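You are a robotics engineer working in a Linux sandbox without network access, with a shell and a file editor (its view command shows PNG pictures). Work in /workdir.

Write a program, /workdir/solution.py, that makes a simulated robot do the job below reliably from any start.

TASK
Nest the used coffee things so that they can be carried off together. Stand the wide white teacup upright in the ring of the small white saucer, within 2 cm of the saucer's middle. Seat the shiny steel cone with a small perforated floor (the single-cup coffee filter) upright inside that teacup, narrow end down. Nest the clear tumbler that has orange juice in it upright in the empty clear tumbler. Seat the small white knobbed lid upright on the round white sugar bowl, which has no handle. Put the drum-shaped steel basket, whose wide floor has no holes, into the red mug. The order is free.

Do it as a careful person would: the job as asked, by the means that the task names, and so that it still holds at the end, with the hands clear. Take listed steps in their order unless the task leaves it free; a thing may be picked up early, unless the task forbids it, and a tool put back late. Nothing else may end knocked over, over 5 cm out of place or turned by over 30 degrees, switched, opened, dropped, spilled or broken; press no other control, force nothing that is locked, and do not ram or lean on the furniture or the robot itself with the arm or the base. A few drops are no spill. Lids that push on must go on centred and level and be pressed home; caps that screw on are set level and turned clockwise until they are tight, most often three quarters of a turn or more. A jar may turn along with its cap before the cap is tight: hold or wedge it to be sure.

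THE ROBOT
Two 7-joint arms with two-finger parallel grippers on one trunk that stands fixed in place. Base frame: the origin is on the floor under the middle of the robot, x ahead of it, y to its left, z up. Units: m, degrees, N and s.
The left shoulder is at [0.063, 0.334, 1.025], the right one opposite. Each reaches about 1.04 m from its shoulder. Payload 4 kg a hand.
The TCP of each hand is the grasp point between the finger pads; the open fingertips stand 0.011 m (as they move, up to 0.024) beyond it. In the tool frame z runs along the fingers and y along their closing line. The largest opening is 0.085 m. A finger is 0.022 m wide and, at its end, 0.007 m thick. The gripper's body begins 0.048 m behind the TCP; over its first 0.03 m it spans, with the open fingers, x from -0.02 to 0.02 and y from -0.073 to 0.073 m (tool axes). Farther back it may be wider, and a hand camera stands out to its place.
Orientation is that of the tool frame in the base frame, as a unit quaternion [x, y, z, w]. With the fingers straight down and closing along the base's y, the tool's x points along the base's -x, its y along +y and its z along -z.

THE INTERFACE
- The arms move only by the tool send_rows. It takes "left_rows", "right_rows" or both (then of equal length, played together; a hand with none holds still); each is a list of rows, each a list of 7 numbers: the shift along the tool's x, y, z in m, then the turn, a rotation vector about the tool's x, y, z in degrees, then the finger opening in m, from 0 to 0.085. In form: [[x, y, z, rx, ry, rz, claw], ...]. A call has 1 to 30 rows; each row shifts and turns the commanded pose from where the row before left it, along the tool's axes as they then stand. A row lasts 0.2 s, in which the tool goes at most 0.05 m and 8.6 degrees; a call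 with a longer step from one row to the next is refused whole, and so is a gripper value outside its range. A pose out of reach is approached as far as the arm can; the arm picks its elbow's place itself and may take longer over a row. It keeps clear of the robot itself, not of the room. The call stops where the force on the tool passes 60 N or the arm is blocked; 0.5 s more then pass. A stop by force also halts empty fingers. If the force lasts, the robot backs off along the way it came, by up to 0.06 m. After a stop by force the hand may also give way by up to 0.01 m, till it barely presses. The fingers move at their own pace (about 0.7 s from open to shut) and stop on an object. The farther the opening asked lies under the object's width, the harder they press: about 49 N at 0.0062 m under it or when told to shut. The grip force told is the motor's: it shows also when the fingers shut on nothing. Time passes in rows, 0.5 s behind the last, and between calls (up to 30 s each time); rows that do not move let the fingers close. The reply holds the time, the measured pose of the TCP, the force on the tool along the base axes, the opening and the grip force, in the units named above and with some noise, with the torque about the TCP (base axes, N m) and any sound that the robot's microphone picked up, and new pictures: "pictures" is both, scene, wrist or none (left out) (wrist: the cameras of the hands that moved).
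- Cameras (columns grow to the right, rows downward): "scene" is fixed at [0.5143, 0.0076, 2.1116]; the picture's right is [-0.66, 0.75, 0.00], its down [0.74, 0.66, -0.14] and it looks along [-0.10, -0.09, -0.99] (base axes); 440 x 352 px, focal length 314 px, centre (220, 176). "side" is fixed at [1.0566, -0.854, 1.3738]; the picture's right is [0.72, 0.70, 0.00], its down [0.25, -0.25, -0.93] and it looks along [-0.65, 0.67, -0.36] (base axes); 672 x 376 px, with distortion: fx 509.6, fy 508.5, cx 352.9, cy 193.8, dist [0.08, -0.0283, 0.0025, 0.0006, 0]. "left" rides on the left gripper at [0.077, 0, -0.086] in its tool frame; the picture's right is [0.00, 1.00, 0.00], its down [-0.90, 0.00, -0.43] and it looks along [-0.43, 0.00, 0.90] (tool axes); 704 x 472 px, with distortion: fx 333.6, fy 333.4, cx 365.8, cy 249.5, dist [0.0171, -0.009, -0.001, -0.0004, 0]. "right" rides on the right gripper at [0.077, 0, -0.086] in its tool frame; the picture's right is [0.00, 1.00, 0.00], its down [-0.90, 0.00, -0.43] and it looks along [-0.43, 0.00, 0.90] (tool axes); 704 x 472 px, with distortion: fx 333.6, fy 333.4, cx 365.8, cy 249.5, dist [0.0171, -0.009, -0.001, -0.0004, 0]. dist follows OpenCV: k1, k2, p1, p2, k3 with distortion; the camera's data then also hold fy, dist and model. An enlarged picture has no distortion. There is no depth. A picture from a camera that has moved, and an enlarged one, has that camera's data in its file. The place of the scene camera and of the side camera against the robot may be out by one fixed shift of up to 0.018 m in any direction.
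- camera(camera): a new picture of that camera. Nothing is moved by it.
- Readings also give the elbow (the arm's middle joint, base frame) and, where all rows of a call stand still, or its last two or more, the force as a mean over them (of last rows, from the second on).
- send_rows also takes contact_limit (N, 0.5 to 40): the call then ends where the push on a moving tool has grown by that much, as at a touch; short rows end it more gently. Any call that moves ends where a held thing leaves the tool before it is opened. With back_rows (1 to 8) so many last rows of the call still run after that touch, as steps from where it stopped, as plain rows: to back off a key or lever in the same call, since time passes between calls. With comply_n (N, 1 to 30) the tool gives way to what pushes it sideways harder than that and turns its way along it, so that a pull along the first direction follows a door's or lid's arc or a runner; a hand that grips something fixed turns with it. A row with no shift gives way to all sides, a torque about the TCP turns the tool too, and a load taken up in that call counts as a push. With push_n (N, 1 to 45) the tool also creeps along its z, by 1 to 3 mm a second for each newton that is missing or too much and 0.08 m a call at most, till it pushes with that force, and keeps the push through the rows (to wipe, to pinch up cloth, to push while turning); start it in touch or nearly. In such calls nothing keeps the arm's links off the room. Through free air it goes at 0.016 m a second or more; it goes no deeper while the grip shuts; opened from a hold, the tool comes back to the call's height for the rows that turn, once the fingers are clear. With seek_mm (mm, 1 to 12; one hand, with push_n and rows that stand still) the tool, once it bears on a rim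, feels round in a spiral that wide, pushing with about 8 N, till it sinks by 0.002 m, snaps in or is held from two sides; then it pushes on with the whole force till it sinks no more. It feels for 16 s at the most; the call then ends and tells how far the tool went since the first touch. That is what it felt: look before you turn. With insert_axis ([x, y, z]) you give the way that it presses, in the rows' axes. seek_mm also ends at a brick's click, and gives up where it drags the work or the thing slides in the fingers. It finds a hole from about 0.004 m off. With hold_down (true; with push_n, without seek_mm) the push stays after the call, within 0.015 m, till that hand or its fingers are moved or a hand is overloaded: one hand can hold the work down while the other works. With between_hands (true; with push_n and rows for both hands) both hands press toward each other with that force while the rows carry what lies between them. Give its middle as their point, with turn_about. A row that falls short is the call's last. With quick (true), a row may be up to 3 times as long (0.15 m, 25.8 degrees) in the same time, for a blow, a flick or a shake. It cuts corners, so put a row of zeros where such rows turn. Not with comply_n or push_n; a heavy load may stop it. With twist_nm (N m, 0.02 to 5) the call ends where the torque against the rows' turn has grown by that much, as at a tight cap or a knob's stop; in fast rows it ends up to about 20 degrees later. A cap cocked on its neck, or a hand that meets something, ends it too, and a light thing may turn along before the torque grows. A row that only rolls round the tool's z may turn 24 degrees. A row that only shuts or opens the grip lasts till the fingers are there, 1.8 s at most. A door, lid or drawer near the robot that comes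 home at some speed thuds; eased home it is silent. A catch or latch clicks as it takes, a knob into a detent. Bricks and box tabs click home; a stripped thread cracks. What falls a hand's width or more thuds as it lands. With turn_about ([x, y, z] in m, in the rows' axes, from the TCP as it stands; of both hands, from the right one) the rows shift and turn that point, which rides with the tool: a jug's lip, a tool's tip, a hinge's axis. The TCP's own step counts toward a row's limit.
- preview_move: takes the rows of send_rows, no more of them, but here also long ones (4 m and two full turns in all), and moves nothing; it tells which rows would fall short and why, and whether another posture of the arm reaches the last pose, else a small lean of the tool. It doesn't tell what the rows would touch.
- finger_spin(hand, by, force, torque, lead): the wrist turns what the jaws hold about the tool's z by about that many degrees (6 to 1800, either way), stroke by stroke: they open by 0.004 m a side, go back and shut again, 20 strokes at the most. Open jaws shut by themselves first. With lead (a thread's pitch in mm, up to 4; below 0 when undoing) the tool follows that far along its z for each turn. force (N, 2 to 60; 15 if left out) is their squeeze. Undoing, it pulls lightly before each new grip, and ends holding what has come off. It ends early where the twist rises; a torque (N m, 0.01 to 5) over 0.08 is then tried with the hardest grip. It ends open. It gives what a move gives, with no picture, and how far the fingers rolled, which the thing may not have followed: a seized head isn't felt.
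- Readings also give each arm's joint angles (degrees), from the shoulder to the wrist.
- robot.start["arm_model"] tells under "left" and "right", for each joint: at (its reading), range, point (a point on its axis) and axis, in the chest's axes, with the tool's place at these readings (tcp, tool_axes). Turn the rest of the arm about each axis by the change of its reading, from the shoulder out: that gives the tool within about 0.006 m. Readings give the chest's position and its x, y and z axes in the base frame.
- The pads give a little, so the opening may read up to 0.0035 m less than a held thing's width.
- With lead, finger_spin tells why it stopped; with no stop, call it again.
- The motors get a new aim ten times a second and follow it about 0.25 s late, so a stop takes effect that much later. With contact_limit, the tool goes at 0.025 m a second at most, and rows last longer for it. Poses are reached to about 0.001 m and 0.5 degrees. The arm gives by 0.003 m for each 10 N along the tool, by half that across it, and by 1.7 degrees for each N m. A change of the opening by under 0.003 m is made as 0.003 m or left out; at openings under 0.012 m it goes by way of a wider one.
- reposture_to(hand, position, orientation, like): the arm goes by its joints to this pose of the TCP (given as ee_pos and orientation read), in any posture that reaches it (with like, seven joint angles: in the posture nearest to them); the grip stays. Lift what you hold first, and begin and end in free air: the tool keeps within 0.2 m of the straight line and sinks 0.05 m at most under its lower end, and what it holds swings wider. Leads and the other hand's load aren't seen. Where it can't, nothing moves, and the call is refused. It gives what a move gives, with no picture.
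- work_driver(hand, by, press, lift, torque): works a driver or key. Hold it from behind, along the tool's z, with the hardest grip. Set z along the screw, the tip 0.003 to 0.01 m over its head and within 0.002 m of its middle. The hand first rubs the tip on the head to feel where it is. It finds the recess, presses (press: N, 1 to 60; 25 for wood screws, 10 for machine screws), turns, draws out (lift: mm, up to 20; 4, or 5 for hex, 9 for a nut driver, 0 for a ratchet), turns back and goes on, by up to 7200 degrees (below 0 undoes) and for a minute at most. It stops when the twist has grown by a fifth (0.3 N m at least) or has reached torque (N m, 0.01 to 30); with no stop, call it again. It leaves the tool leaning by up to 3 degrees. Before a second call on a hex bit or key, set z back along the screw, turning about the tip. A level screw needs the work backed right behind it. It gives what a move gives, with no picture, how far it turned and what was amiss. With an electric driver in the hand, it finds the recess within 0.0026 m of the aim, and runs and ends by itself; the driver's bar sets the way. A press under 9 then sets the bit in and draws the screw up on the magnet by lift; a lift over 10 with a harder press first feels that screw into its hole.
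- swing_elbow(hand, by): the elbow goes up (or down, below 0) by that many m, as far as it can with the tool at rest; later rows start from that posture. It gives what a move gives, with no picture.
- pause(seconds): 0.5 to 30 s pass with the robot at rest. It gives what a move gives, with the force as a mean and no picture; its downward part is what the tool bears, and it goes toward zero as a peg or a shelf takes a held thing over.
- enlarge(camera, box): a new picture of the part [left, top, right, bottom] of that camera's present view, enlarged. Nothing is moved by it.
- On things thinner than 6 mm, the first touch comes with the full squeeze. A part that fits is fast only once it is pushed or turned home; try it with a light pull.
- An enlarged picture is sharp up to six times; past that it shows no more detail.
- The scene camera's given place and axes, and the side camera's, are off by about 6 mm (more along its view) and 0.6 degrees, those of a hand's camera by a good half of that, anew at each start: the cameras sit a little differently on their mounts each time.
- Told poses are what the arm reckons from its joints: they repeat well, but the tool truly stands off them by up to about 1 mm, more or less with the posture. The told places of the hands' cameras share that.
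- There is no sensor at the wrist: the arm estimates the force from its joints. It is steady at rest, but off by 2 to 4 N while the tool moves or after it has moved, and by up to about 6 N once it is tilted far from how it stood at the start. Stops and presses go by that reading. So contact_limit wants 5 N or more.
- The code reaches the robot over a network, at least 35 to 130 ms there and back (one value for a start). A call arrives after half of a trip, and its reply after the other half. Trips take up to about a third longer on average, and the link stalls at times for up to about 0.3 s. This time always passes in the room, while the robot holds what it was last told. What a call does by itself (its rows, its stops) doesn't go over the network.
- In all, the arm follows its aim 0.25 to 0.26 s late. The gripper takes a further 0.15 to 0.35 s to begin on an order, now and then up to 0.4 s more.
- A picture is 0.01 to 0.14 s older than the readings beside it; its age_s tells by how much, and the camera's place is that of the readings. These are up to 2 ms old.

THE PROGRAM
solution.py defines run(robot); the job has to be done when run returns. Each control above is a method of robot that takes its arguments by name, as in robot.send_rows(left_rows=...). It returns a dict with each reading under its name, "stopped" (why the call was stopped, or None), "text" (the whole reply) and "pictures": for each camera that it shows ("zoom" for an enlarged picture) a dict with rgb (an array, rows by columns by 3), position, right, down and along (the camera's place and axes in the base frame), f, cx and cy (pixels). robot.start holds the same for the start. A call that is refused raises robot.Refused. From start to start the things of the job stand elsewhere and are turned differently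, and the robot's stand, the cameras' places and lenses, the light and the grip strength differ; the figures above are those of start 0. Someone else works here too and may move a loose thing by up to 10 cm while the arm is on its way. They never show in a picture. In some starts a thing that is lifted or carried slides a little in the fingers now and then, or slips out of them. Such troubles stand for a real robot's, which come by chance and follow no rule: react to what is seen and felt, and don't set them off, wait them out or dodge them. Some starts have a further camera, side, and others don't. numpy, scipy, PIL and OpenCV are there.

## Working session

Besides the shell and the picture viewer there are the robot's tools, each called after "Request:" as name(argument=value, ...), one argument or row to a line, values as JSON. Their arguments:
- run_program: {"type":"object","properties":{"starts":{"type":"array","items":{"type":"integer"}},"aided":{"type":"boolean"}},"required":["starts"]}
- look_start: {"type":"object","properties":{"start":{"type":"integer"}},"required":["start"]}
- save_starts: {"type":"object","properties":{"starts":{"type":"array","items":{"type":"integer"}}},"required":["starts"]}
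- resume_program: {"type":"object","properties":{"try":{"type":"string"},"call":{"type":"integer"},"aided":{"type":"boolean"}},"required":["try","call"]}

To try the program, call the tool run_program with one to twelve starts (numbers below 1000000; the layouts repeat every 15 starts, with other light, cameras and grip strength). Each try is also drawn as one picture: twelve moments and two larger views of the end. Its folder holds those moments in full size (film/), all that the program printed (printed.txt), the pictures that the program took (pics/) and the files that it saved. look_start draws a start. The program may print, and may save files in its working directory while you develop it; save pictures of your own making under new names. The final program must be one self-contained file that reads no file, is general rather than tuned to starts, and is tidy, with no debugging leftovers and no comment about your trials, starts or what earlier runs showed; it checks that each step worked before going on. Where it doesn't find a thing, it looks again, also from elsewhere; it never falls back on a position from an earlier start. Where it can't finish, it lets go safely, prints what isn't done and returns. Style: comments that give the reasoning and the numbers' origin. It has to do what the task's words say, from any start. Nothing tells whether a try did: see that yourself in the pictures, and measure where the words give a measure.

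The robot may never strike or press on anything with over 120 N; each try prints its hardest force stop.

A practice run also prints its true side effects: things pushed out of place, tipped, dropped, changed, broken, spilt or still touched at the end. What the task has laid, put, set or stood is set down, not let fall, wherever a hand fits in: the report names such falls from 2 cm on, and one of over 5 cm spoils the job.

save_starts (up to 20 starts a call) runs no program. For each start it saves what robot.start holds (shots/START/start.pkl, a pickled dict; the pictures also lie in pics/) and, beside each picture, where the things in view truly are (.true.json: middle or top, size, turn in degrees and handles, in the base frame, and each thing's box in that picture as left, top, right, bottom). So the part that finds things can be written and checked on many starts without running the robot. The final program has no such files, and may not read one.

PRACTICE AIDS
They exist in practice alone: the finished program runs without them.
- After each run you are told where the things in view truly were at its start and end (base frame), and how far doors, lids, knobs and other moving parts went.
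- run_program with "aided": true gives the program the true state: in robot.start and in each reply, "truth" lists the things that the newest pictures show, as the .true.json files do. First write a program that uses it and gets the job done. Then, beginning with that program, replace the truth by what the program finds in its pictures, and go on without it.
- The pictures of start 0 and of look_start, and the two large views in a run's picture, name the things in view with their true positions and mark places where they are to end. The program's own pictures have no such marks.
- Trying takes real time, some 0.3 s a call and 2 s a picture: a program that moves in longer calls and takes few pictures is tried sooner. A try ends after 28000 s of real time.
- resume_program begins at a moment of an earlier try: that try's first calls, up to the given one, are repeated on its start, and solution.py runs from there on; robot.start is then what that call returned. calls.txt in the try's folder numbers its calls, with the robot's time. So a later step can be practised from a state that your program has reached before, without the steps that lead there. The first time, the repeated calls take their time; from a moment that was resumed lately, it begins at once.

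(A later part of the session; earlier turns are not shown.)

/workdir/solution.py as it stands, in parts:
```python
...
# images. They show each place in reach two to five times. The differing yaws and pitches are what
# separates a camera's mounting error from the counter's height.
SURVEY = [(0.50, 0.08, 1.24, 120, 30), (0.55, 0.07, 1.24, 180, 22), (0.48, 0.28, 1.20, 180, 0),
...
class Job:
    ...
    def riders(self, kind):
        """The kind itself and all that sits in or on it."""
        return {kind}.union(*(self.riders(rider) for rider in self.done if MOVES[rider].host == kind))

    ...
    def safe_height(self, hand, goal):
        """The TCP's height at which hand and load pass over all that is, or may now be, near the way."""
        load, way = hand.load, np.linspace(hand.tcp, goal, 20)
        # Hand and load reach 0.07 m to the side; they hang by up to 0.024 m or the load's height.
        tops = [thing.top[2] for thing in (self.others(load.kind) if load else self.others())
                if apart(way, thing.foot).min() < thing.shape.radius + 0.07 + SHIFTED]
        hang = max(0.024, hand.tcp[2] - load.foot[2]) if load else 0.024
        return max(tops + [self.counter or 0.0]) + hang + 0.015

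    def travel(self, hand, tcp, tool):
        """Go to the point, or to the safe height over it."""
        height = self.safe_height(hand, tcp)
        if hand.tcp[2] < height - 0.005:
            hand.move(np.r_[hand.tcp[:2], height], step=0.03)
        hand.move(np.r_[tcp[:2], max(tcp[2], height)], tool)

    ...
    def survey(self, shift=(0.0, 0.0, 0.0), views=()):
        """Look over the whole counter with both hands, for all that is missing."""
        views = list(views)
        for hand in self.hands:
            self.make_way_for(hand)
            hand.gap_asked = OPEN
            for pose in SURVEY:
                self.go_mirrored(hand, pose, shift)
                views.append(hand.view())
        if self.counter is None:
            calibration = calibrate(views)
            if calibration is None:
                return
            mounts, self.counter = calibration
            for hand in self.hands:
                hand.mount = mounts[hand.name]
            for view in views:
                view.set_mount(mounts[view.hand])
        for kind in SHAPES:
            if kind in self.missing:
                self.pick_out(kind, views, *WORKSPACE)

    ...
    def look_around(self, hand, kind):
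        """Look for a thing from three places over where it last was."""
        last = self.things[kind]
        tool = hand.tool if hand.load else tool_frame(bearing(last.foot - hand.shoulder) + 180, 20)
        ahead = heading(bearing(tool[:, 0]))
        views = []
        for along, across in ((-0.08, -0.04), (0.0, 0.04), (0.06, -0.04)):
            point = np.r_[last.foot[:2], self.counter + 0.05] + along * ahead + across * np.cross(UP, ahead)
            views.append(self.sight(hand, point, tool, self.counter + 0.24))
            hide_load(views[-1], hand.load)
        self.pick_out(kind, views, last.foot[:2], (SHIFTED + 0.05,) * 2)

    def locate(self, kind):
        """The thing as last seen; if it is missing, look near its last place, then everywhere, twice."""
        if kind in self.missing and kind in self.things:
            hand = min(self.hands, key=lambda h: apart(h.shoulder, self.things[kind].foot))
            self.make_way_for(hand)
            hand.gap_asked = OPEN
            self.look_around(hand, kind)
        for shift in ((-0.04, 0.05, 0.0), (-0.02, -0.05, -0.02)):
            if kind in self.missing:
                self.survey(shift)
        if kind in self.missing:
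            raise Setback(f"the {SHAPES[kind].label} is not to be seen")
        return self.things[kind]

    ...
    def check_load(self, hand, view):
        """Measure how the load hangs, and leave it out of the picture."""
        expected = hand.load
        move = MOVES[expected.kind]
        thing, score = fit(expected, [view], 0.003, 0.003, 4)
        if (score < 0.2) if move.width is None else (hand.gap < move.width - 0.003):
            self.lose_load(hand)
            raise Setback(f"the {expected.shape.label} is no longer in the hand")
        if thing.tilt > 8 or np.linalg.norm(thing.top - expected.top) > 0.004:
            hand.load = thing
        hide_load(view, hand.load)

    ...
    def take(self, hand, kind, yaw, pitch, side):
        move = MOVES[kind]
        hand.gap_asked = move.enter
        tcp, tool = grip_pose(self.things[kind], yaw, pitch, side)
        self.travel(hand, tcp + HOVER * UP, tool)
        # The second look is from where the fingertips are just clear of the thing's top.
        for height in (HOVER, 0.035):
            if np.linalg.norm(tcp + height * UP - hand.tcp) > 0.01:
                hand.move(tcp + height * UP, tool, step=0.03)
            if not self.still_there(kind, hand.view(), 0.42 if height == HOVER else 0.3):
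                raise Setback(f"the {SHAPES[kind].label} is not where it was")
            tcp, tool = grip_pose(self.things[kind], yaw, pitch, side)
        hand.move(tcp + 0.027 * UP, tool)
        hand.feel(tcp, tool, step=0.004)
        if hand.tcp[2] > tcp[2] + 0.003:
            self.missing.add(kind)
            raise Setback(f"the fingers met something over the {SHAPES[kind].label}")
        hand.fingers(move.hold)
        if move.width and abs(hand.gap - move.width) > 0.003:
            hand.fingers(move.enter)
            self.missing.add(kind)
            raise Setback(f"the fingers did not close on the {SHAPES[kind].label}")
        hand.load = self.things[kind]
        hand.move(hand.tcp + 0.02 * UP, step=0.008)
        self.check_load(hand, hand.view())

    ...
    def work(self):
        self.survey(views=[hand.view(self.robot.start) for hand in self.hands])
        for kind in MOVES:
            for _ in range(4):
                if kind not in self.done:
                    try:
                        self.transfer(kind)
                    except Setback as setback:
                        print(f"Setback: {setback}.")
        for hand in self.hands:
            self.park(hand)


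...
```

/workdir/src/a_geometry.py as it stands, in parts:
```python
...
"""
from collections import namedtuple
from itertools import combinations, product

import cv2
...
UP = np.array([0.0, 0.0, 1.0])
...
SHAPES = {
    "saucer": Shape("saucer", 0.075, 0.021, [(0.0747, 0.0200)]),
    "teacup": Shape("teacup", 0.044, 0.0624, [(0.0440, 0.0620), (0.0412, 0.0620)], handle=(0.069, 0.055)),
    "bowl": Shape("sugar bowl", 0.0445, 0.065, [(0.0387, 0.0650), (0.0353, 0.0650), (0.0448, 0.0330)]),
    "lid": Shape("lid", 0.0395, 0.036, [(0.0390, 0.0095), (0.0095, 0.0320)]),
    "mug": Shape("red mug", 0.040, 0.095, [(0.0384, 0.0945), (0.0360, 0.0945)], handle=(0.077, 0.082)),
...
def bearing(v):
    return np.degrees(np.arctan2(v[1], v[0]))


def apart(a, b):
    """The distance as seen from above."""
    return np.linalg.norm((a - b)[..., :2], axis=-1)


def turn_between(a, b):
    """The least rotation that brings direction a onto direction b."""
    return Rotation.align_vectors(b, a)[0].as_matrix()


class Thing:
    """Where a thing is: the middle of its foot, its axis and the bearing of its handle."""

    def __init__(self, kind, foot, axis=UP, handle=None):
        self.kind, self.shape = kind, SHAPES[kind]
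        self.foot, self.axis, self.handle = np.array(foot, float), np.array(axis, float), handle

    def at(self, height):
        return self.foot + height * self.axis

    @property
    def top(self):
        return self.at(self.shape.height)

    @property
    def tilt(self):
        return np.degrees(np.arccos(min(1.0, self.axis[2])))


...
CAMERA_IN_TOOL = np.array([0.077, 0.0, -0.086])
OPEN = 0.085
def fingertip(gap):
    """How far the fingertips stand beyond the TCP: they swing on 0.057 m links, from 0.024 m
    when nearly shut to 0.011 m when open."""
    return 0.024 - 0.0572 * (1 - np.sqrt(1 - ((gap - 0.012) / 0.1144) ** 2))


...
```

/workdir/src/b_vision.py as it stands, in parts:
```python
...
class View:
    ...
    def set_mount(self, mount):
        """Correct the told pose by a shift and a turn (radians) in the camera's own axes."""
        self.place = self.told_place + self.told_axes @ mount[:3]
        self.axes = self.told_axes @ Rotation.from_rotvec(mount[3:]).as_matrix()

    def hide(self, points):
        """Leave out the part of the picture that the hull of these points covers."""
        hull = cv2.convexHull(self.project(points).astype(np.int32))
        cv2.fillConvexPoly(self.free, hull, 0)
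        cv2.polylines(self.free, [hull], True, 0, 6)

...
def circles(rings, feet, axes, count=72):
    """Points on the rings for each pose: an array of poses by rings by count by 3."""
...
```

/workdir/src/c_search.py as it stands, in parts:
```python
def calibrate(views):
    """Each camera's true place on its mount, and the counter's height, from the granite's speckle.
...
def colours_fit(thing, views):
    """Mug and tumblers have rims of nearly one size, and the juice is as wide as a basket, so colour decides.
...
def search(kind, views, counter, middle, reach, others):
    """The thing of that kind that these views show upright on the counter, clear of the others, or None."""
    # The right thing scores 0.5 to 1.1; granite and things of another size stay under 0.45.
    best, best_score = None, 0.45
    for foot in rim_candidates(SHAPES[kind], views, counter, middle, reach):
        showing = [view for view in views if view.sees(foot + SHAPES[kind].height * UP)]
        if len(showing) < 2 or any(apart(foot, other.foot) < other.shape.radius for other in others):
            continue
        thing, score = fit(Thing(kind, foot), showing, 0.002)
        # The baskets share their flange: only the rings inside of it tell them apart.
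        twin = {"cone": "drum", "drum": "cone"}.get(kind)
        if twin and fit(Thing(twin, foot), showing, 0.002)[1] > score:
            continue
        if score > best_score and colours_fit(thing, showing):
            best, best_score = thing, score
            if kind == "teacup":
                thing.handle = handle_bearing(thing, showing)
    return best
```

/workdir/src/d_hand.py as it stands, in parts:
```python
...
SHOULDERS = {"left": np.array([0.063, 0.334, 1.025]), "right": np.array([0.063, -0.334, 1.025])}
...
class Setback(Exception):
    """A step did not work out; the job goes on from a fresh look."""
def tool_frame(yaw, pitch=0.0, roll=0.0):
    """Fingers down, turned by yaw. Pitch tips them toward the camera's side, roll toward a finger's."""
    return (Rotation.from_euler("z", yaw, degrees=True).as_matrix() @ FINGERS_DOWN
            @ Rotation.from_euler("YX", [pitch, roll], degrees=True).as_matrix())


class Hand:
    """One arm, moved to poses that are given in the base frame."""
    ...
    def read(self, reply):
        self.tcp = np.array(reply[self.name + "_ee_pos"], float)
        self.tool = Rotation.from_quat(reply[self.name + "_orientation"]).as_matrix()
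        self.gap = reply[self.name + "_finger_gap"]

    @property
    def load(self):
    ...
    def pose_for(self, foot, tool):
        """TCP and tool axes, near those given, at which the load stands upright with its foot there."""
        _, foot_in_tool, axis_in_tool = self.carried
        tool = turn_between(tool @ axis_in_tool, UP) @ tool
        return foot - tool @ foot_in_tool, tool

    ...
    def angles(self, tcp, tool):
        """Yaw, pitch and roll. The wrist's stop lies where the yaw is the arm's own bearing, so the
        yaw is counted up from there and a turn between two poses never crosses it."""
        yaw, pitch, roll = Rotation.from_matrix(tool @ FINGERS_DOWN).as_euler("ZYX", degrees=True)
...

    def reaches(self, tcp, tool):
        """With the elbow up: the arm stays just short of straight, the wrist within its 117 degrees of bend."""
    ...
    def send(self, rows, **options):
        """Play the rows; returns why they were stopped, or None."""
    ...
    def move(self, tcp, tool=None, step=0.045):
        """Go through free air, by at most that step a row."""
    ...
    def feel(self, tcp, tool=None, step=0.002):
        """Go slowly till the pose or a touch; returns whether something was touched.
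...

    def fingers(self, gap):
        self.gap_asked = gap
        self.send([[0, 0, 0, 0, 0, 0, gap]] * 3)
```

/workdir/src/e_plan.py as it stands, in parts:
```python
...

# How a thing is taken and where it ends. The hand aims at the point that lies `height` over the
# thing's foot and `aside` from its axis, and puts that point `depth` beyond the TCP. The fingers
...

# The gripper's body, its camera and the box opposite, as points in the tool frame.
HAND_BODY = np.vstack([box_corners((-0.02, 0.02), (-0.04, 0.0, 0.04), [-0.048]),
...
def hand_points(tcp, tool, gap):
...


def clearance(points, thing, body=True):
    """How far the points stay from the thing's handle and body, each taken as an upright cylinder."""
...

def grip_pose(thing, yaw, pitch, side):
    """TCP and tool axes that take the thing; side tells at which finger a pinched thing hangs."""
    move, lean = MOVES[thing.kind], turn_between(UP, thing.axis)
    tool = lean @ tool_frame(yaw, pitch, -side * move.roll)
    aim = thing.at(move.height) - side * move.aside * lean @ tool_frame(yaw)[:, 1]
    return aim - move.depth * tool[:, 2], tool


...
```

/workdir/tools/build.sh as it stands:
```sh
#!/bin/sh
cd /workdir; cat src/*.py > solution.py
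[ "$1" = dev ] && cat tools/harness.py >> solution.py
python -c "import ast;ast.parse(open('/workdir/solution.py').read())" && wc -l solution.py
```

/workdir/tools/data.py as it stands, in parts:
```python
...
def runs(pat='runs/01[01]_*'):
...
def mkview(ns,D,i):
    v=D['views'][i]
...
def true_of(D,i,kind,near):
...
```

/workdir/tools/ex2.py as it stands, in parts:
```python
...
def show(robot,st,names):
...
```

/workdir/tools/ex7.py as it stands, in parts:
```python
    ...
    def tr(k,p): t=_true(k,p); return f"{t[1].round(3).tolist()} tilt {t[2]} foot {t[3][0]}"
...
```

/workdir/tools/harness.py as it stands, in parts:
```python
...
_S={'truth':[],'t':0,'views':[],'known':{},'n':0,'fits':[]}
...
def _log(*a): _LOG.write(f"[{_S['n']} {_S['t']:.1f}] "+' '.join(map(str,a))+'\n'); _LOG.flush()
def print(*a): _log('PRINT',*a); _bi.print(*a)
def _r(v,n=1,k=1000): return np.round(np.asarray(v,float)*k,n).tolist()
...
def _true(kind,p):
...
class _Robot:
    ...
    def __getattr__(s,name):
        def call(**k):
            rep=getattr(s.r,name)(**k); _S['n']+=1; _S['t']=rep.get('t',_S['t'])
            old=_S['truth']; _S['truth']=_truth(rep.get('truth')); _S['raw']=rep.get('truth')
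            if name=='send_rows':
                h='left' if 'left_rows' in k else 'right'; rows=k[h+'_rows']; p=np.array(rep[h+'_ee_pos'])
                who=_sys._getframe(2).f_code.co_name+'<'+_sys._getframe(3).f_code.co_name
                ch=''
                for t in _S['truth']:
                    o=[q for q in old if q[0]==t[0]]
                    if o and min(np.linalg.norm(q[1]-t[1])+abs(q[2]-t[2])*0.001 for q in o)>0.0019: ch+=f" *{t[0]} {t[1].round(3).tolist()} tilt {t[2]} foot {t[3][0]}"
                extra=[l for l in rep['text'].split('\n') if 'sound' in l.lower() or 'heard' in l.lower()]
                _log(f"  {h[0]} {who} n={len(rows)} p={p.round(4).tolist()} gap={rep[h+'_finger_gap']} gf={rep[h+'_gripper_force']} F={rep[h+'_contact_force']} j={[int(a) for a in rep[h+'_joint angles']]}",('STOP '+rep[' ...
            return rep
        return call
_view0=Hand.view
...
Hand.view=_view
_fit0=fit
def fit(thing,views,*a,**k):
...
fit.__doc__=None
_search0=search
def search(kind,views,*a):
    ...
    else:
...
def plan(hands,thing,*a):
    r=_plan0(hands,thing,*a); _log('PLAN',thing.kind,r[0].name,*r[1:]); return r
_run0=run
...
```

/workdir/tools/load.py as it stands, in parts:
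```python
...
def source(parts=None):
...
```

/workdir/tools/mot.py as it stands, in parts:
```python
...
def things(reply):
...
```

View /workdir/view/insp.png

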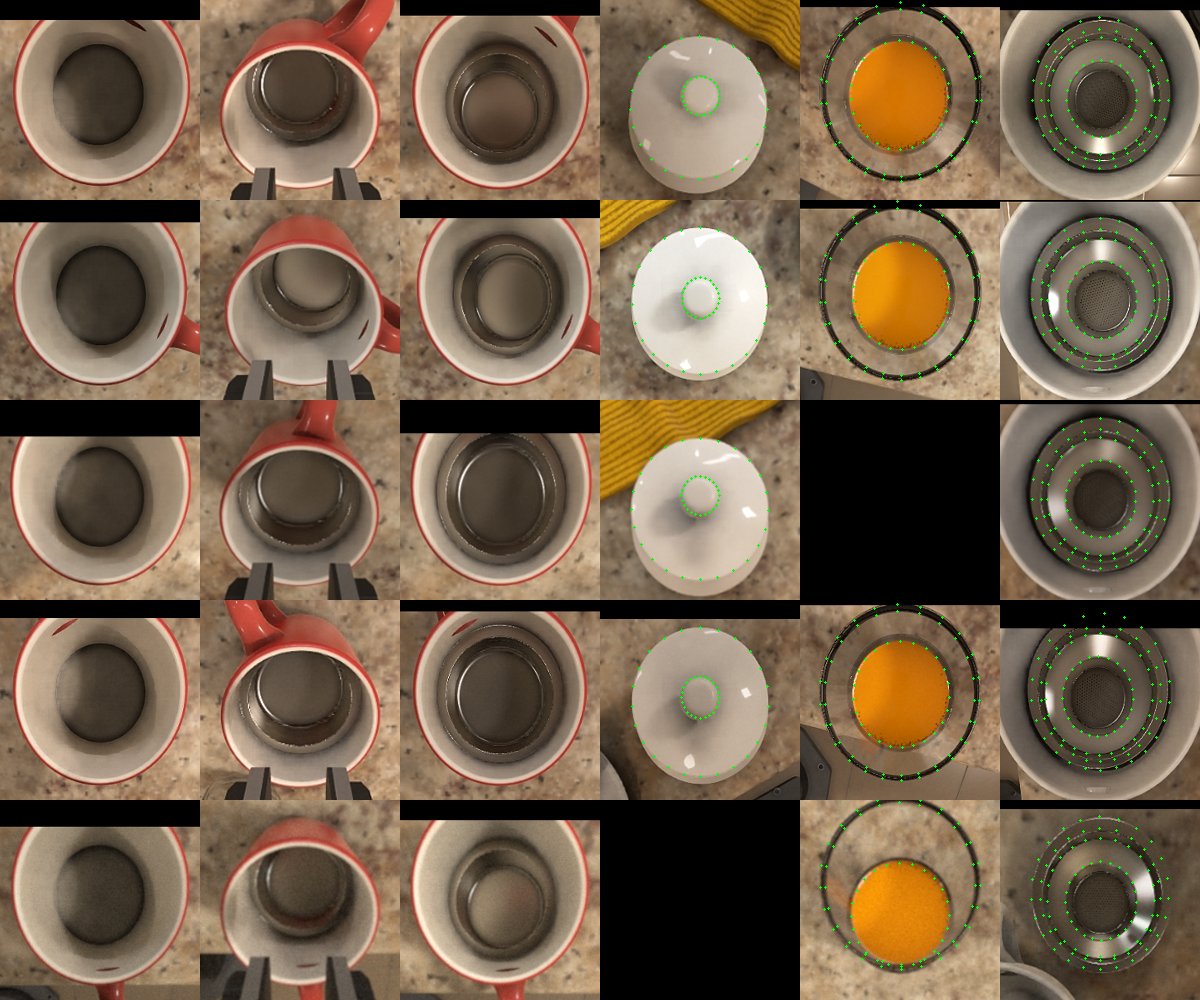

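```bash
cd /workdir && cp -r src src_v1 && python - <<'EOF'
def edit(p,*pairs):
    s=open(p).read()
    for a,b in pairs:
        assert s.count(a)==1,(p,a,s.count(a))
        s=s.replace(a,b)
    open(p,'w').write(s)
edit('src/a_geometry.py',
 ("from collections import namedtuple\n","from collections import namedtuple\nfrom contextlib import suppress\n"),
 ("""    @property
    def top(self):""","""    def shifted(self, by):
        return Thing(self.kind, self.foot + by, self.axis, self.handle)

    @property
    def top(self):"""))
s=open('src/b_vision.py').read()
s+='''

def fit_lower(thing, views, drop, tilt):
    """Like fit, for a thing that may also have sunk by up to that drop."""
    return max((fit(thing.shifted(-depth * UP), views, 0.003, 0.003, tilt) for depth in np.arange(0, drop, 0.01)),
               key=lambda result: result[1])


def convincing(thing, evidence, share=1.0):
    """Whether the evidence reaches that share of what tells the thing from granite and other things.

    In a survey, crockery and glass score over 0.65 and their likenesses under 0.5. Steel mirrors
    its surroundings, so it scores less: over 0.45, against 0.3.
    """
    return evidence > share * (0.37 if thing.shape.mouth else 0.52)
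'''
open('src/b_vision.py','w').write(s)
edit('src/c_search.py',
 ("""    # The right thing scores 0.5 to 1.1; granite and things of another size stay under 0.45.
    best, best_score = None, 0.45
""","""    best, best_score = None, 0.0
"""),
 ("if score > best_score and colours_fit(thing, showing):","if score > best_score and convincing(thing, score) and colours_fit(thing, showing):"))
edit('src/d_hand.py',
 ("""        self.gap = reply[self.name + "_finger_gap"]
""","""        self.gap = reply[self.name + "_finger_gap"]
        self.winding = abs(reply[self.name + "_joint angles"][2])
"""),
 ("""    def fingers(self, gap):
        self.gap_asked = gap
        self.send([[0, 0, 0, 0, 0, 0, gap]] * 3)
""",'''    def fingers(self, gap):
        self.gap_asked = gap
        self.send([[0, 0, 0, 0, 0, 0, gap]] * 3)

    def bed_in(self):
        """Press the load straight down with 4 N while turning it 10 degrees and back about the plumb."""
        plumb = self.tool[2]
        self.send([[0, 0, 0, *(turn * plumb).tolist(), self.gap_asked] for turn in [1.25] * 8 + [-1.25] * 8],
                  push_n=4, insert_axis=(-plumb).tolist())

    def unwind(self):
        """Go back to the plain posture, with the whole arm in one upright plane.

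        While the upper arm stands upright, joints 1 and 3 turn about one line and can creep against
        each other till one meets its stop.
        """
        plain = [float(-self.side * bearing(self.tcp - self.shoulder)), 15, 0, 70, 0, 95, 0]
        with suppress(self.robot.Refused):
            self.read(self.robot.reposture_to(hand=self.name, position=self.tcp.tolist(), like=plain,
                                              orientation=Rotation.from_matrix(self.tool).as_quat().tolist()))
'''))
s=open('src/e_plan.py').read()
a=s.index('# How a thing is taken'); b=s.index("# The gripper's body, its camera")
s=s[:a]+'''# How a thing is taken. The hand aims at the point that lies `height` over the thing's foot and
# `aside` from its axis, and puts that point `depth` beyond the TCP. The fingers come with the
# opening `enter` and go to `hold`; `width` is what they then read. The thing may hang askew by
# about `swing`. Each grip is as deep as the thing allows, so that a slide does not lose it.
Grip = namedtuple("Grip", "height aside depth roll pitches enter hold width swing")
GRIPS = {
    # The teacup is wider than the hand opens: pinch its wall, rolled with its flare. The tips go
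    # 0.027 m deep, which is still over the cone's flange if that should sit in it.
    "teacup": Grip(0.0624, 0.0425, -0.003, 8, (0,), 0.030, 0.0, 0.0048, 4),
    # No finger fits between a basket and its host, so the fingers spread inside the basket. Their
    # joints give, which makes a soft hold that the opening does not show. The tips go down to the
    # basket's floor or taper, where the upright wall bears on their backs.
    "cone": Grip(0.0145, 0.0, fingertip(0.037), 0, (0, 10), 0.020, 0.037, None, 3),
    "drum": Grip(0.0064, 0.0, fingertip(0.037), 0, (0, 10), 0.020, 0.037, None, 3),
    # The knob lies 0.01 m up the pads, which keeps the tips off the dome. The lid hangs level from it.
    "lid": Grip(0.031, 0.0, 0.014, 0, (10, 20), 0.040, 0.0, 0.0195, 0),
    # The rim lies at the pads' upper end, 0.025 m behind the TCP; the fingers' links begin there.
    "juice": Grip(0.067, 0.0, 0.0, 0, (0, 15), OPEN, 0.0, 0.079, 3),
}

# Where a thing ends, in the order of work: hosts before what they carry, the tallest stack last.
# Seated, its foot is `height` over the host's, give or take `slack`; one that has caught on a rim
# is higher than that. It may be `play` off the host's axis and lean by `tilt`, and may `sink` on.
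Seat = namedtuple("Seat", "host height slack play tilt sink", defaults=[0.0])
SEATS = {
    "teacup": Seat("saucer", 0.006, 0.0035, 0.010, 5),
    "cone": Seat("teacup", 0.007, 0.005, 0.008, 8),
    # On the bowl's rim, the lid's skirt holds it 0.007 m higher.
    "lid": Seat("bowl", 0.058, 0.0035, 0.004, 4),
    # This is as deep as the knuckles let the hand into the mug. The basket then wedges 0.009 m
    # lower or, a little aslant, glides on to the floor.
    "drum": Seat("mug", 0.0536, 0.005, 0.008, 25, 0.05),
    # The tumblers hardly taper, so one wedges in the other after 0.018 m.
    "juice": Seat("glass", 0.074, 0.009, 0.006, 10),
}

'''+s[b:]
a=s.index('def grip_pose')
s=s[:a]+'''def overlap(kind):
    """How far the fingertips reach down past the thing's top."""
    grip = GRIPS[kind]
    return fingertip(grip.width or grip.hold) - grip.depth + SHAPES[kind].height - grip.height


def grip_pose(thing, yaw, pitch, side):
    """TCP and tool axes that take the thing; side tells at which finger a pinched thing hangs."""
    grip, lean = GRIPS[thing.kind], turn_between(UP, thing.axis)
    tool = lean @ tool_frame(yaw, pitch, -side * grip.roll)
    aim = thing.at(grip.height) - side * grip.aside * lean @ tool_frame(yaw)[:, 1]
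    return aim - grip.depth * tool[:, 2], tool


def pose_cost(hand, tcp, tool, gap, handled, others):
    """Low for a pose with room round the hand and the wrist far from its stop; infinite out of reach."""
    yaw = hand.angles(tcp, tool)[0] - bearing(tcp - hand.shoulder)
    # Reach is also needed 0.03 m higher, where the fingers or the load come free.
    if abs(yaw - 180) > 150 or not hand.reaches(tcp + 0.03 * UP, tool):
        return np.inf
    points = hand_points(tcp, tool, gap)
    room = min([clearance(points, other) for other in others] + [clearance(points, handled, False)])
    return (max(0.0, 0.03 - room) / 0.01) ** 2 + ((yaw - 180) / 120) ** 2


def seated(kind, host):
    return Thing(kind, host.at(SEATS[kind].height))


def plan(hands, thing, host, others):
    """The best hand for a move, its stance (yaw, pitch, side) for taking, and its axes for placing."""
    grip, goal = GRIPS[thing.kind], seated(thing.kind, host)
    yaws = np.arange(0, 360, 15)
    best_cost, best = np.inf, None
    for hand, pitch, side in product(hands, grip.pitches, (1, -1) if grip.aside else (1,)):
        take, put = (np.array([pose_cost(hand, *grip_pose(at, yaw, pitch, side), grip.enter, handled, rest)
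                               for yaw in yaws])
                     for at, handled, rest in ((thing, thing, others + [host]), (goal, host, others)))
        turn = (yaws[:, None] - yaws + 180) % 360 - 180
        stretch = sum(apart(at.foot, hand.shoulder) for at in (thing, host))
        # A basket's soft hold is surest with upright fingers.
        cost = take[:, None] + put + (turn / 120) ** 2 + 3 * stretch + (0.0 if grip.width else 0.5 * pitch)
        first, second = np.unravel_index(np.argmin(cost), cost.shape)
        if cost[first, second] < best_cost:
            best_cost = cost[first, second]
            best = hand, (yaws[first], pitch, side), grip_pose(goal, yaws[second], pitch, side)[1]
    if best is None:
        raise Setback(f"no hand reaches both the {thing.shape.label} and the {host.shape.label}")
    return best
'''
open('src/e_plan.py','w').write(s)
EOF
cat > src/f_job.py <<'EOF'


# ---------------------------------------------------------------------------------------------
# The job
# ---------------------------------------------------------------------------------------------

# The left hand's poses for the survey (x, y, z, yaw, pitch); the right hand takes their mirror
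# images. They show each place in reach two to five times. The differing yaws and pitches are what
# separates a camera's mounting error from the counter's height.
SURVEY = [(0.50, 0.08, 1.24, 120, 30), (0.55, 0.07, 1.24, 180, 22), (0.48, 0.28, 1.20, 180, 0),
          (0.42, 0.38, 1.22, 215, 45), (0.48, 0.52, 1.24, 145, 20), (0.46, 0.54, 1.24, 225, 15),
          (0.48, 0.52, 1.24, 270, 22)]
PARK = (0.38, 0.56, 1.22, 215, 0)  # out of the other arm's way and over the tallest stack
WORKSPACE = ((0.55, 0.0), (0.32, 0.85))  # middle and half size of what the arms reach
HOVER = 0.09  # from this far over its grip, a thing shows whole past the fingers
SHIFTED = 0.10  # how far the other worker may have moved a thing
# Lid, basket and tumbler have about 0.002 m of play in their hosts. If a second look still leads
# onto the rim, the looks themselves are off, and the aim goes round by half of that play.
NUDGES = 0.001 * np.array([[0, 0, 0], [0, 0, 0], [1, 0, 0], [-1, 0, 0], [0, 1, 0], [0, -1, 0]])


class Job:
    def __init__(self, robot):
        self.robot = robot
        self.hands = [Hand(robot, name) for name in SHOULDERS]
        self.counter = None
        self.things = {}  # each kind where it was last seen
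        self.missing = set(SHAPES)  # kinds that have to be looked for before they are used
        self.given_up = set()  # kinds that were looked for everywhere in vain
        self.done = set()  # kinds that were seen to sit in their hosts

    # -- what is known

    def riders(self, kind):
        """The kind itself and all that sits in or on it."""
        return {kind}.union(*(self.riders(rider) for rider in self.done if SEATS[rider].host == kind))

    def others(self, *kinds):
        left_out = set().union(*map(self.riders, kinds))
        return [thing for kind, thing in self.things.items() if kind not in left_out]

    def note(self, thing):
        self.things[thing.kind] = thing
        self.missing.discard(thing.kind)

    def doubt(self, kind, why):
        """Give up the step: the thing and all on it have to be found anew."""
        unsure = self.riders(kind)
        self.missing |= unsure
        self.done -= unsure
        raise Setback(f"the {SHAPES[kind].label} {why}")

    # -- getting about

    def safe_height(self, hand, goal):
        """The TCP's height at which hand and load pass over all that is, or may now be, near the way."""
        load, way = hand.load, np.linspace(hand.tcp, goal, 20)
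        # Hand and load reach 0.07 m to the side; they hang by up to 0.024 m or the load's height.
        tops = [thing.top[2] for thing in (self.others(load.kind) if load else self.others())
                if apart(way, thing.foot).min() < thing.shape.radius + 0.07 + SHIFTED]
        hang = max(0.024, hand.tcp[2] - load.foot[2]) if load else 0.024
        return max(tops + [self.counter or 0.0]) + hang + 0.015

    def rise(self, hand, goal):
        """Go straight up, if need be, to the safe height for the way to the goal; returns that height."""
        height = self.safe_height(hand, goal)
        if hand.tcp[2] < height - 0.005:
            hand.move(np.r_[hand.tcp[:2], height], step=0.03)
        return height

    def travel(self, hand, tcp, tool):
        """Go to the point, or to the safe height over it."""
        hand.move(np.r_[tcp[:2], max(tcp[2], self.rise(hand, tcp))], tool)

    def go_mirrored(self, hand, pose, shift=(0.0, 0.0, 0.0)):
        x, y, z, yaw, pitch = pose
        self.travel(hand, np.array([x, hand.side * y, z]) + shift, tool_frame(hand.side * yaw, pitch))

    def go_beside(self, hand, point, tool, height, ahead):
        """Bring the TCP to that height, with the point that far to the camera's side of the fingers' line."""
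        beside = point - ahead * tool[:, 0]
        self.travel(hand, beside + tool[:, 2] * (height - beside[2]) / tool[2, 2], tool)

    def park(self, hand):
        if np.linalg.norm(hand.tcp * [1, hand.side, 1] - PARK[:3]) > 0.02:
            self.go_mirrored(hand, PARK)
        if hand.winding > 20:
            hand.unwind()

    def make_way_for(self, hand):
        """Park the other hand, and this one too if its arm has to be unwound."""
        for each in self.hands:
            if each is not hand or hand.winding > 50:
                self.park(each)

    def eye_for(self, place):
        """The handiest hand to look at the place, and its axes for looking."""
        hand = min(self.hands, key=lambda each: apart(each.shoulder, place) + 0.5 * apart(each.tcp, place))
        self.make_way_for(hand)
        hand.gap_asked = OPEN
        return hand, tool_frame(bearing(place - hand.shoulder) + 180, 20)

    # -- looking

    def survey(self, shift=(0.0, 0.0, 0.0), views=()):
        """Look over the whole counter with both hands, for all that is missing."""
        views = list(views)
        for hand in self.hands:
            self.make_way_for(hand)
            hand.gap_asked = OPEN
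            for pose in SURVEY:
                # A picture from short of its pose is as good: it carries the camera's place.
                with suppress(Setback):
                    self.go_mirrored(hand, pose, shift)
                views.append(hand.view())
        if self.counter is None:
            calibration = calibrate(views)
            if calibration is None:
                return
            mounts, self.counter = calibration
            for hand in self.hands:
                hand.mount = mounts[hand.name]
            for view in views:
                view.set_mount(mounts[view.hand])
        for kind in SHAPES:
            if kind in self.missing:
                self.pick_out(kind, views, *WORKSPACE)

    def pick_out(self, kind, views, middle, reach):
        known = [other for other in self.others(kind) if other.kind not in self.missing]
        thing = search(kind, views, self.counter, middle, reach, known)
        if thing:
            self.note(thing)

    def look_around(self, kind):
        """Look for a thing from three places over where it last was."""
        last = np.r_[self.things[kind].foot[:2], self.counter + 0.05]
        hand, tool = self.eye_for(last)
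        views = []
        for ahead, aside in ((0.15, 0.04), (0.07, -0.04), (0.01, 0.04)):
            self.go_beside(hand, last + aside * tool[:, 1], tool, self.counter + 0.24, ahead)
            views.append(hand.view())
        self.pick_out(kind, views, last[:2], (SHIFTED + 0.05,) * 2)

    def locate(self, kind):
        """The thing as last seen. If it is missing, look round its last place, in its host, then everywhere."""
        if kind not in self.given_up:
            if kind in self.missing and kind in self.things:
                self.look_around(kind)
                if kind in self.missing and kind in SEATS:
                    self.inspect(kind)
            for shift in ((-0.04, 0.05, 0.0), (-0.02, -0.05, -0.02)):
                if kind in self.missing:
                    self.survey(shift)
        if kind in self.missing:
            self.given_up.add(kind)
            raise Setback(f"the {SHAPES[kind].label} is not to be seen")
        return self.things[kind]

    def confirm(self, kind, views, within=0.006):
        """Refine the thing's place from close pictures, which must show it within that distance of the old."""
        thing, score = fit(self.things[kind], views, 0.003)
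        # Fingers hide part of it, and nothing else is taken for it this near, so less evidence will do.
        if not convincing(thing, score, 0.7) or apart(thing.foot, self.things[kind].foot) > within:
            self.doubt(kind, "is not where it was")
        self.note(thing)
        return thing

    def check_load(self, hand):
        """Measure how the load hangs; returns the picture, with the load left out of it."""
        view, load = hand.view(), hand.load
        grip = GRIPS[load.kind]
        thing, score = fit_lower(load, [view], overlap(load.kind), grip.swing)
        seen = convincing(thing, score, 0.8)
        if not (hand.gap > grip.width - 0.003 if grip.width else seen):
            # The fingers may be inside of it, so they stay narrow till they are up.
            hand.load, hand.gap_asked = None, min(grip.enter, grip.hold)
            self.note(Thing(load.kind, np.r_[load.foot[:2], self.counter]))
            self.doubt(load.kind, "is no longer in the hand")
        if seen:
            hand.load = load = thing
        outline = [(load.shape.radius, 0.0), (load.shape.radius, load.shape.rings[0][1])]
        view.hide(circles(outline, load.foot[None], load.axis[None], 24).reshape(-1, 3))
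        return view

    def inspect(self, kind):
        """Look from two places whether the thing sits in its host, and note what is seen."""
        seat = SEATS[kind]
        top = seated(kind, self.locate(seat.host)).top
        hand, tool = self.eye_for(top)
        views = []
        for ahead in (0.04, 0.11):
            self.go_beside(hand, top, tool, top[2] + 0.11, ahead)
            views.append(hand.view())
        goal = seated(kind, self.confirm(seat.host, views))
        thing, score = fit_lower(goal, views, seat.sink + seat.slack, 5)
        self.done.discard(kind)
        if not convincing(thing, score):
            self.missing.add(kind)
            return
        self.note(thing)
        if (apart(thing.foot, goal.foot) < seat.play and thing.tilt < seat.tilt
                and -seat.sink - seat.slack < thing.foot[2] - goal.foot[2] < seat.slack):
            self.done.add(kind)

    # -- handling

    def take(self, hand, kind, stance):
        grip = GRIPS[kind]
        hand.gap_asked = grip.enter
        tcp, tool = grip_pose(self.things[kind], *stance)
        self.travel(hand, tcp + HOVER * UP, tool)
        # The second look, with the fingertips just over the thing's top, shows that it stands still.
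        for height, within in ((HOVER, 0.006), (overlap(kind) + 0.012, 0.003)):
            if np.linalg.norm(tcp + height * UP - hand.tcp) > 0.01:
                hand.move(tcp + height * UP, tool, step=0.03)
            tcp, tool = grip_pose(self.confirm(kind, [hand.view()], within), *stance)
        hand.move(tcp + (overlap(kind) + 0.005) * UP, tool)
        hand.feel(tcp, tool, step=0.004)
        if hand.tcp[2] > tcp[2] + 0.003:
            self.doubt(kind, "was in the fingers' way")
        hand.fingers(grip.hold)
        if grip.width and abs(hand.gap - grip.width) > 0.003:
            hand.fingers(grip.enter)
            self.doubt(kind, "was not between the fingers")
        hand.load = self.things[kind]

    def lift(self, hand, goal):
        """Raise the load till it is free, then to its way's height, and see each time that the hold is good."""
        kind, hang = hand.load.kind, hand.tcp[2] - hand.load.foot[2]
        free = hand.tcp[2] + 0.02
        for height, step in ((free, 0.008), (max(free, self.safe_height(hand, goal)), 0.03)):
            hand.move(np.r_[hand.tcp[:2], height], step=step)
            self.check_load(hand)
            if hand.tcp[2] - hand.load.foot[2] - hang > max(0.005, overlap(kind) / 3):
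                raise Setback(f"the {SHAPES[kind].label} has slid too far in the fingers")

    def lower(self, hand, foot, tool, start, slack):
        """Lower the load from the height start onto that place by feel; returns whether it came to rest there."""
        firm = GRIPS[hand.load.kind].width
        hand.move(*hand.pose_for(np.r_[foot[:2], start], tool), step=0.02)
        # A firm hold feels the seat. A soft one would give, so it just goes to the seat's height.
        hand.feel(*hand.pose_for(foot - (slack + 0.003 if firm else 0.0) * UP, tool), step=0.002 if firm else 0.004)
        if abs(hand.load.foot[2] - foot[2]) > slack:
            self.check_load(hand)  # it may only have slid in the fingers
        return abs(hand.load.foot[2] - foot[2]) <= slack

    def put(self, hand, tool):
        kind = hand.load.kind
        seat = SEATS[kind]
        for nudge in NUDGES:
            # With the host right under the camera, one picture shows both it and the load, and the
            # camera's own error drops out of the step between them.
            top = self.things[seat.host].top
            self.go_beside(hand, top, tool, hand.pose_for(top + 0.015 * UP, tool)[0][2], CAMERA_IN_TOOL[0] - 0.005)
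            host = self.confirm(seat.host, [self.check_load(hand)])
            self.travel(hand, *hand.pose_for(host.top + nudge, tool))
            if self.lower(hand, seated(kind, host).foot + nudge, tool, host.top[2] + 0.007, seat.slack):
                break
        else:
            raise Setback(f"the {SHAPES[kind].label} did not go into its place")
        if kind == "juice":
            hand.bed_in()
        elif not GRIPS[kind].width:
            # A soft hold has felt nothing, so see that the host is still round it.
            self.confirm(seat.host, [hand.view()])
        self.let_go(hand)

    def let_go(self, hand):
        load = hand.load
        hand.fingers(GRIPS[load.kind].enter)
        hand.load = None
        self.note(load)
        hand.move(hand.tcp + (overlap(load.kind) + 0.01) * UP, step=0.01)

    def put_back(self, hand, stance):
        """Set the load down where it came from or, if the arm cannot get there, where it is."""
        origin = self.things[hand.load.kind]
        tool = grip_pose(origin, *stance)[1]
        self.check_load(hand)
        if apart(hand.load.foot, origin.foot) > 0.02:
            with suppress(Setback):
                self.travel(hand, *hand.pose_for(origin.foot, tool))
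            self.check_load(hand)
        foot = np.r_[hand.load.foot[:2], origin.foot[2]]
        self.lower(hand, foot, tool, min(hand.load.foot[2], foot[2] + 0.02), 0.005)
        hand.load = Thing(origin.kind, foot, origin.axis)
        self.let_go(hand)

    def transfer(self, kind):
        host, thing = self.locate(SEATS[kind].host), self.locate(kind)
        if kind in self.done:
            return
        hand, stance, tool = plan(self.hands, thing, host, self.others(kind, host.kind))
        self.make_way_for(hand)
        try:
            self.take(hand, kind, stance)
            self.lift(hand, host.top)
            self.put(hand, tool)
        finally:
            with suppress(Setback):
                if hand.load:
                    self.put_back(hand, stance)
            self.rise(hand, hand.tcp)
        self.inspect(kind)

    def attempt(self, step, *arguments):
        try:
            step(*arguments)
        except Setback as setback:
            print(f"Setback: {setback}.")

    def work(self):
        self.attempt(self.survey, (0.0, 0.0, 0.0), [hand.view(self.robot.start) for hand in self.hands])
        for _ in range(3):
            for kind, _ in product(SEATS, range(4)):
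                if kind not in self.done and not {kind, SEATS[kind].host} & self.given_up:
                    self.attempt(self.transfer, kind)
            # What was done earlier may have been moved since.
            for kind in reversed(SEATS):
                if kind in self.done:
                    self.attempt(self.inspect, kind)
            if all(kind in self.done or {kind, seat.host} & self.given_up for kind, seat in SEATS.items()):
                break
        for hand in self.hands:
            self.attempt(self.park, hand)


def run(robot):
    job = Job(robot)
    job.work()
    for kind, seat in SEATS.items():
        if kind not in job.done:
            print(f"Not done: the {SHAPES[kind].label} is not seated in or on the {SHAPES[seat.host].label}.")
EOF
python - <<'EOF'
s=open('/workdir/tools/harness.py').read()
a=s.index('_fit0=fit'); b=s.index('_search0=search')
s=s[:a]+'''def _wrap(f0):
    def g(thing,views,*a,**k):
        r,sc=f0(thing,views,*a,**k); who=_sys._getframe(1).f_code.co_name; up=_sys._getframe(2).f_code.co_name
        if who not in ('search','<genexpr>'):
            c=r.at(r.shape.height/2); t=_true(r.kind,c)
            _S['fits'].append(dict(who=who,up=up,kind=r.kind,views=[v.idx for v in views],foot0=thing.foot,axis0=thing.axis,foot=r.foot,axis=r.axis,score=sc,args=a,err=None if t is None else c-t[1],true_tilt=None if t is None else t[2]))
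            _log(f"fit {who}<{up} {r.kind} v{[v.idx for v in views]} score {sc:.2f} moved {_r(c-thing.at(r.shape.height/2))} tilt {r.tilt:.1f}",'' if t is None else f"| err {_r(c-t[1])} true tilt {t[2]}")
        return r,sc
    return g
fit=_wrap(fit); fit_lower=_wrap(fit_lower)
_lower0=Job.lower
def _lower(s,hand,foot,*a):
    r=_lower0(s,hand,foot,*a); _log('LOWER',hand.load.kind,_sys._getframe(1).f_code.co_name,r,_r(hand.load.foot-foot)); return r
Job.lower=_lower
'''+s[b:]
s=s.replace("_log('PLAN',thing.kind,r[0].name,*r[1:])","_log('PLAN',thing.kind,r[0].name,*r[1],r[0].angles(a[0].foot,r[2]).round())")
s=s.replace("            return rep\n","            elif name=='reposture_to': _log('REPOSTURE',k['hand'],rep[k['hand']+'_joint angles'],rep['stopped'])\n            return rep\n")
s=s.replace("            rep=getattr(s.r,name)(**k); _S['n']+=1","            try: rep=getattr(s.r,name)(**k)\n            except s.Refused as e: _log('REFUSED',name,str(e)[:200]); raise\n            _S['n']+=1")
s=s.replace("def print(*a): _log('PRINT',*a); _bi.print(*a)","def print(*a): _log('PRINT',*a); _bi.print(*a)")
open('/workdir/tools/harness.py','w').write(s)
EOF
tools/build.sh dev; cat > /tmp/a.py <<'EOF'
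import sys; sys.path.insert(0,'/workdir/tools')
from data import *
ns=source(); Thing=ns['Thing']; UP=ns['UP']; SE=ns['SEATS']
print({k:round(ns['overlap'](k),4) for k in SE})
from collections import defaultdict
R=defaultdict(list)
for name,D in runs():
    for f in D['fits']:
        if f['who']!='inspect': continue
        k=f['kind']; V=[mkview(ns,D,i) for i in f['views']]; hk=SE[k].host
        host=Thing(hk,f['foot0']-[0,0,{'drum':0.0446}.get(k,SE[k].height)])
        h,hs=ns['fit'](host,V,0.003); goal=ns['seated'](k,h)
        t,sc=ns['fit_lower'](goal,V,SE[k].sink+SE[k].slack,5); tr=true_of(D,f['views'][1],k,t.top)
        R[k].append([hs,ns['apart'](h.foot,host.foot)*1e3,sc,ns['apart'](t.foot,goal.foot)*1e3,(t.foot[2]-goal.foot[2])*1e3,t.tilt,(t.at(t.shape.height/2)-tr[1])[2]*1e3,tr[2]])
    for f in D['fits']:
        if f['kind']=='mug':
            t,sc=ns['fit_lower'](ns['seated']('drum',Thing('mug',f['foot'])),[mkview(ns,D,f['views'][0])],0.055,5); R['empty'].append([sc]); break
print('host score, host moved, score, off, dz, tilt, z err, true tilt')
for k,r in R.items():
    r=np.array(r); print(k,len(r),'min',r.min(0).round(2),'max',r.max(0).round(2))
print(np.array(R['lid']).round(1)[:, 3:].T); print(np.array(R['drum']).round(2)[:,2:].T)
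EOF
python /tmp/a.py
```

```text
1081 solution.py
{'teacup': np.float64(0.0269), 'cone': np.float64(0.0115), 'lid': np.float64(0.0149), 'drum': np.float64(0.017), 'juice': np.float64(0.0382)}
host score, host moved, score, off, dz, tilt, z err, true tilt
cone 13 min [ 0.16  0.01  0.68  0.47 -7.27  0.95 -1.17  0.  ] max [0.93 3.6  0.77 3.22 0.34 2.89 0.66 0.  ]
teacup 14 min [ 0.79  0.07  0.8   0.69 -1.73  0.36 -1.29  0.  ] max [0.95 0.84 0.91 2.25 1.33 2.8  1.38 0.  ]
lid 11 min [ 0.31  0.08  0.64  0.19 -1.52  0.48 -2.06  0.  ] max [0.42 1.53 0.74 5.18 4.04 6.81 0.46 7.  ]
drum 14 min [  0.79   0.05   0.6    1.01 -37.77   1.39  -0.1    2.  ] max [  0.94   3.95   0.67   5.6  -10.16   9.96  16.56  14.  ]
juice 11 min [ 0.41  0.2   0.71  0.2  -3.62  0.1  -3.67  0.  ] max [ 0.51  3.22  0.87  3.43 -0.36  1.12 -0.42  1.  ]
empty 14 min [0.41] max [0.56]
[[ 2.5  0.5  0.8  0.2  0.7  0.2  0.5  5.2  1.2  0.2  0.7]
 [ 4.   0.3 -0.4 -1.5 -0.4  0.6 -0.9  3.1  0.2 -1.   0.2]
 [ 4.1  0.9  0.5  0.8  0.9  1.4  0.9  6.8  1.   2.2  0.8]
 [-0.4  0.2 -0.  -1.1 -0.4  0.5 -1.6 -2.1  0.1 -0.8  0.3]
 [ 6.   0.   0.   0.   0.   0.   0.   7.   0.   0.   0. ]]
[[  0.62   0.61   0.61   0.62   0.63   0.67   0.62   0.61   0.64   0.66   0.62   0.66   0.6    0.63]
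 [  4.33   2.98   4.92   4.     4.13   3.85   5.6    5.22   2.73   1.01   2.1    1.01   4.11   3.32]
 [-29.85 -37.77 -30.25 -30.55 -29.   -29.32 -29.33 -29.66 -30.2  -10.16 -22.83 -10.5  -29.02 -22.79]
 [  8.44   5.91   8.59   4.77   9.34   8.35   9.68   9.19   3.63   1.39   8.8    2.39   9.96   6.32]
 [  9.96   2.4   10.27  10.14   8.13  10.74  10.05  10.5   10.03   0.35  16.56  -0.1   10.96   0.11]
 [ 14.    14.    14.    14.    13.    14.    14.    14.    14.     2.    14.     2.    14.     9.  ]]
```

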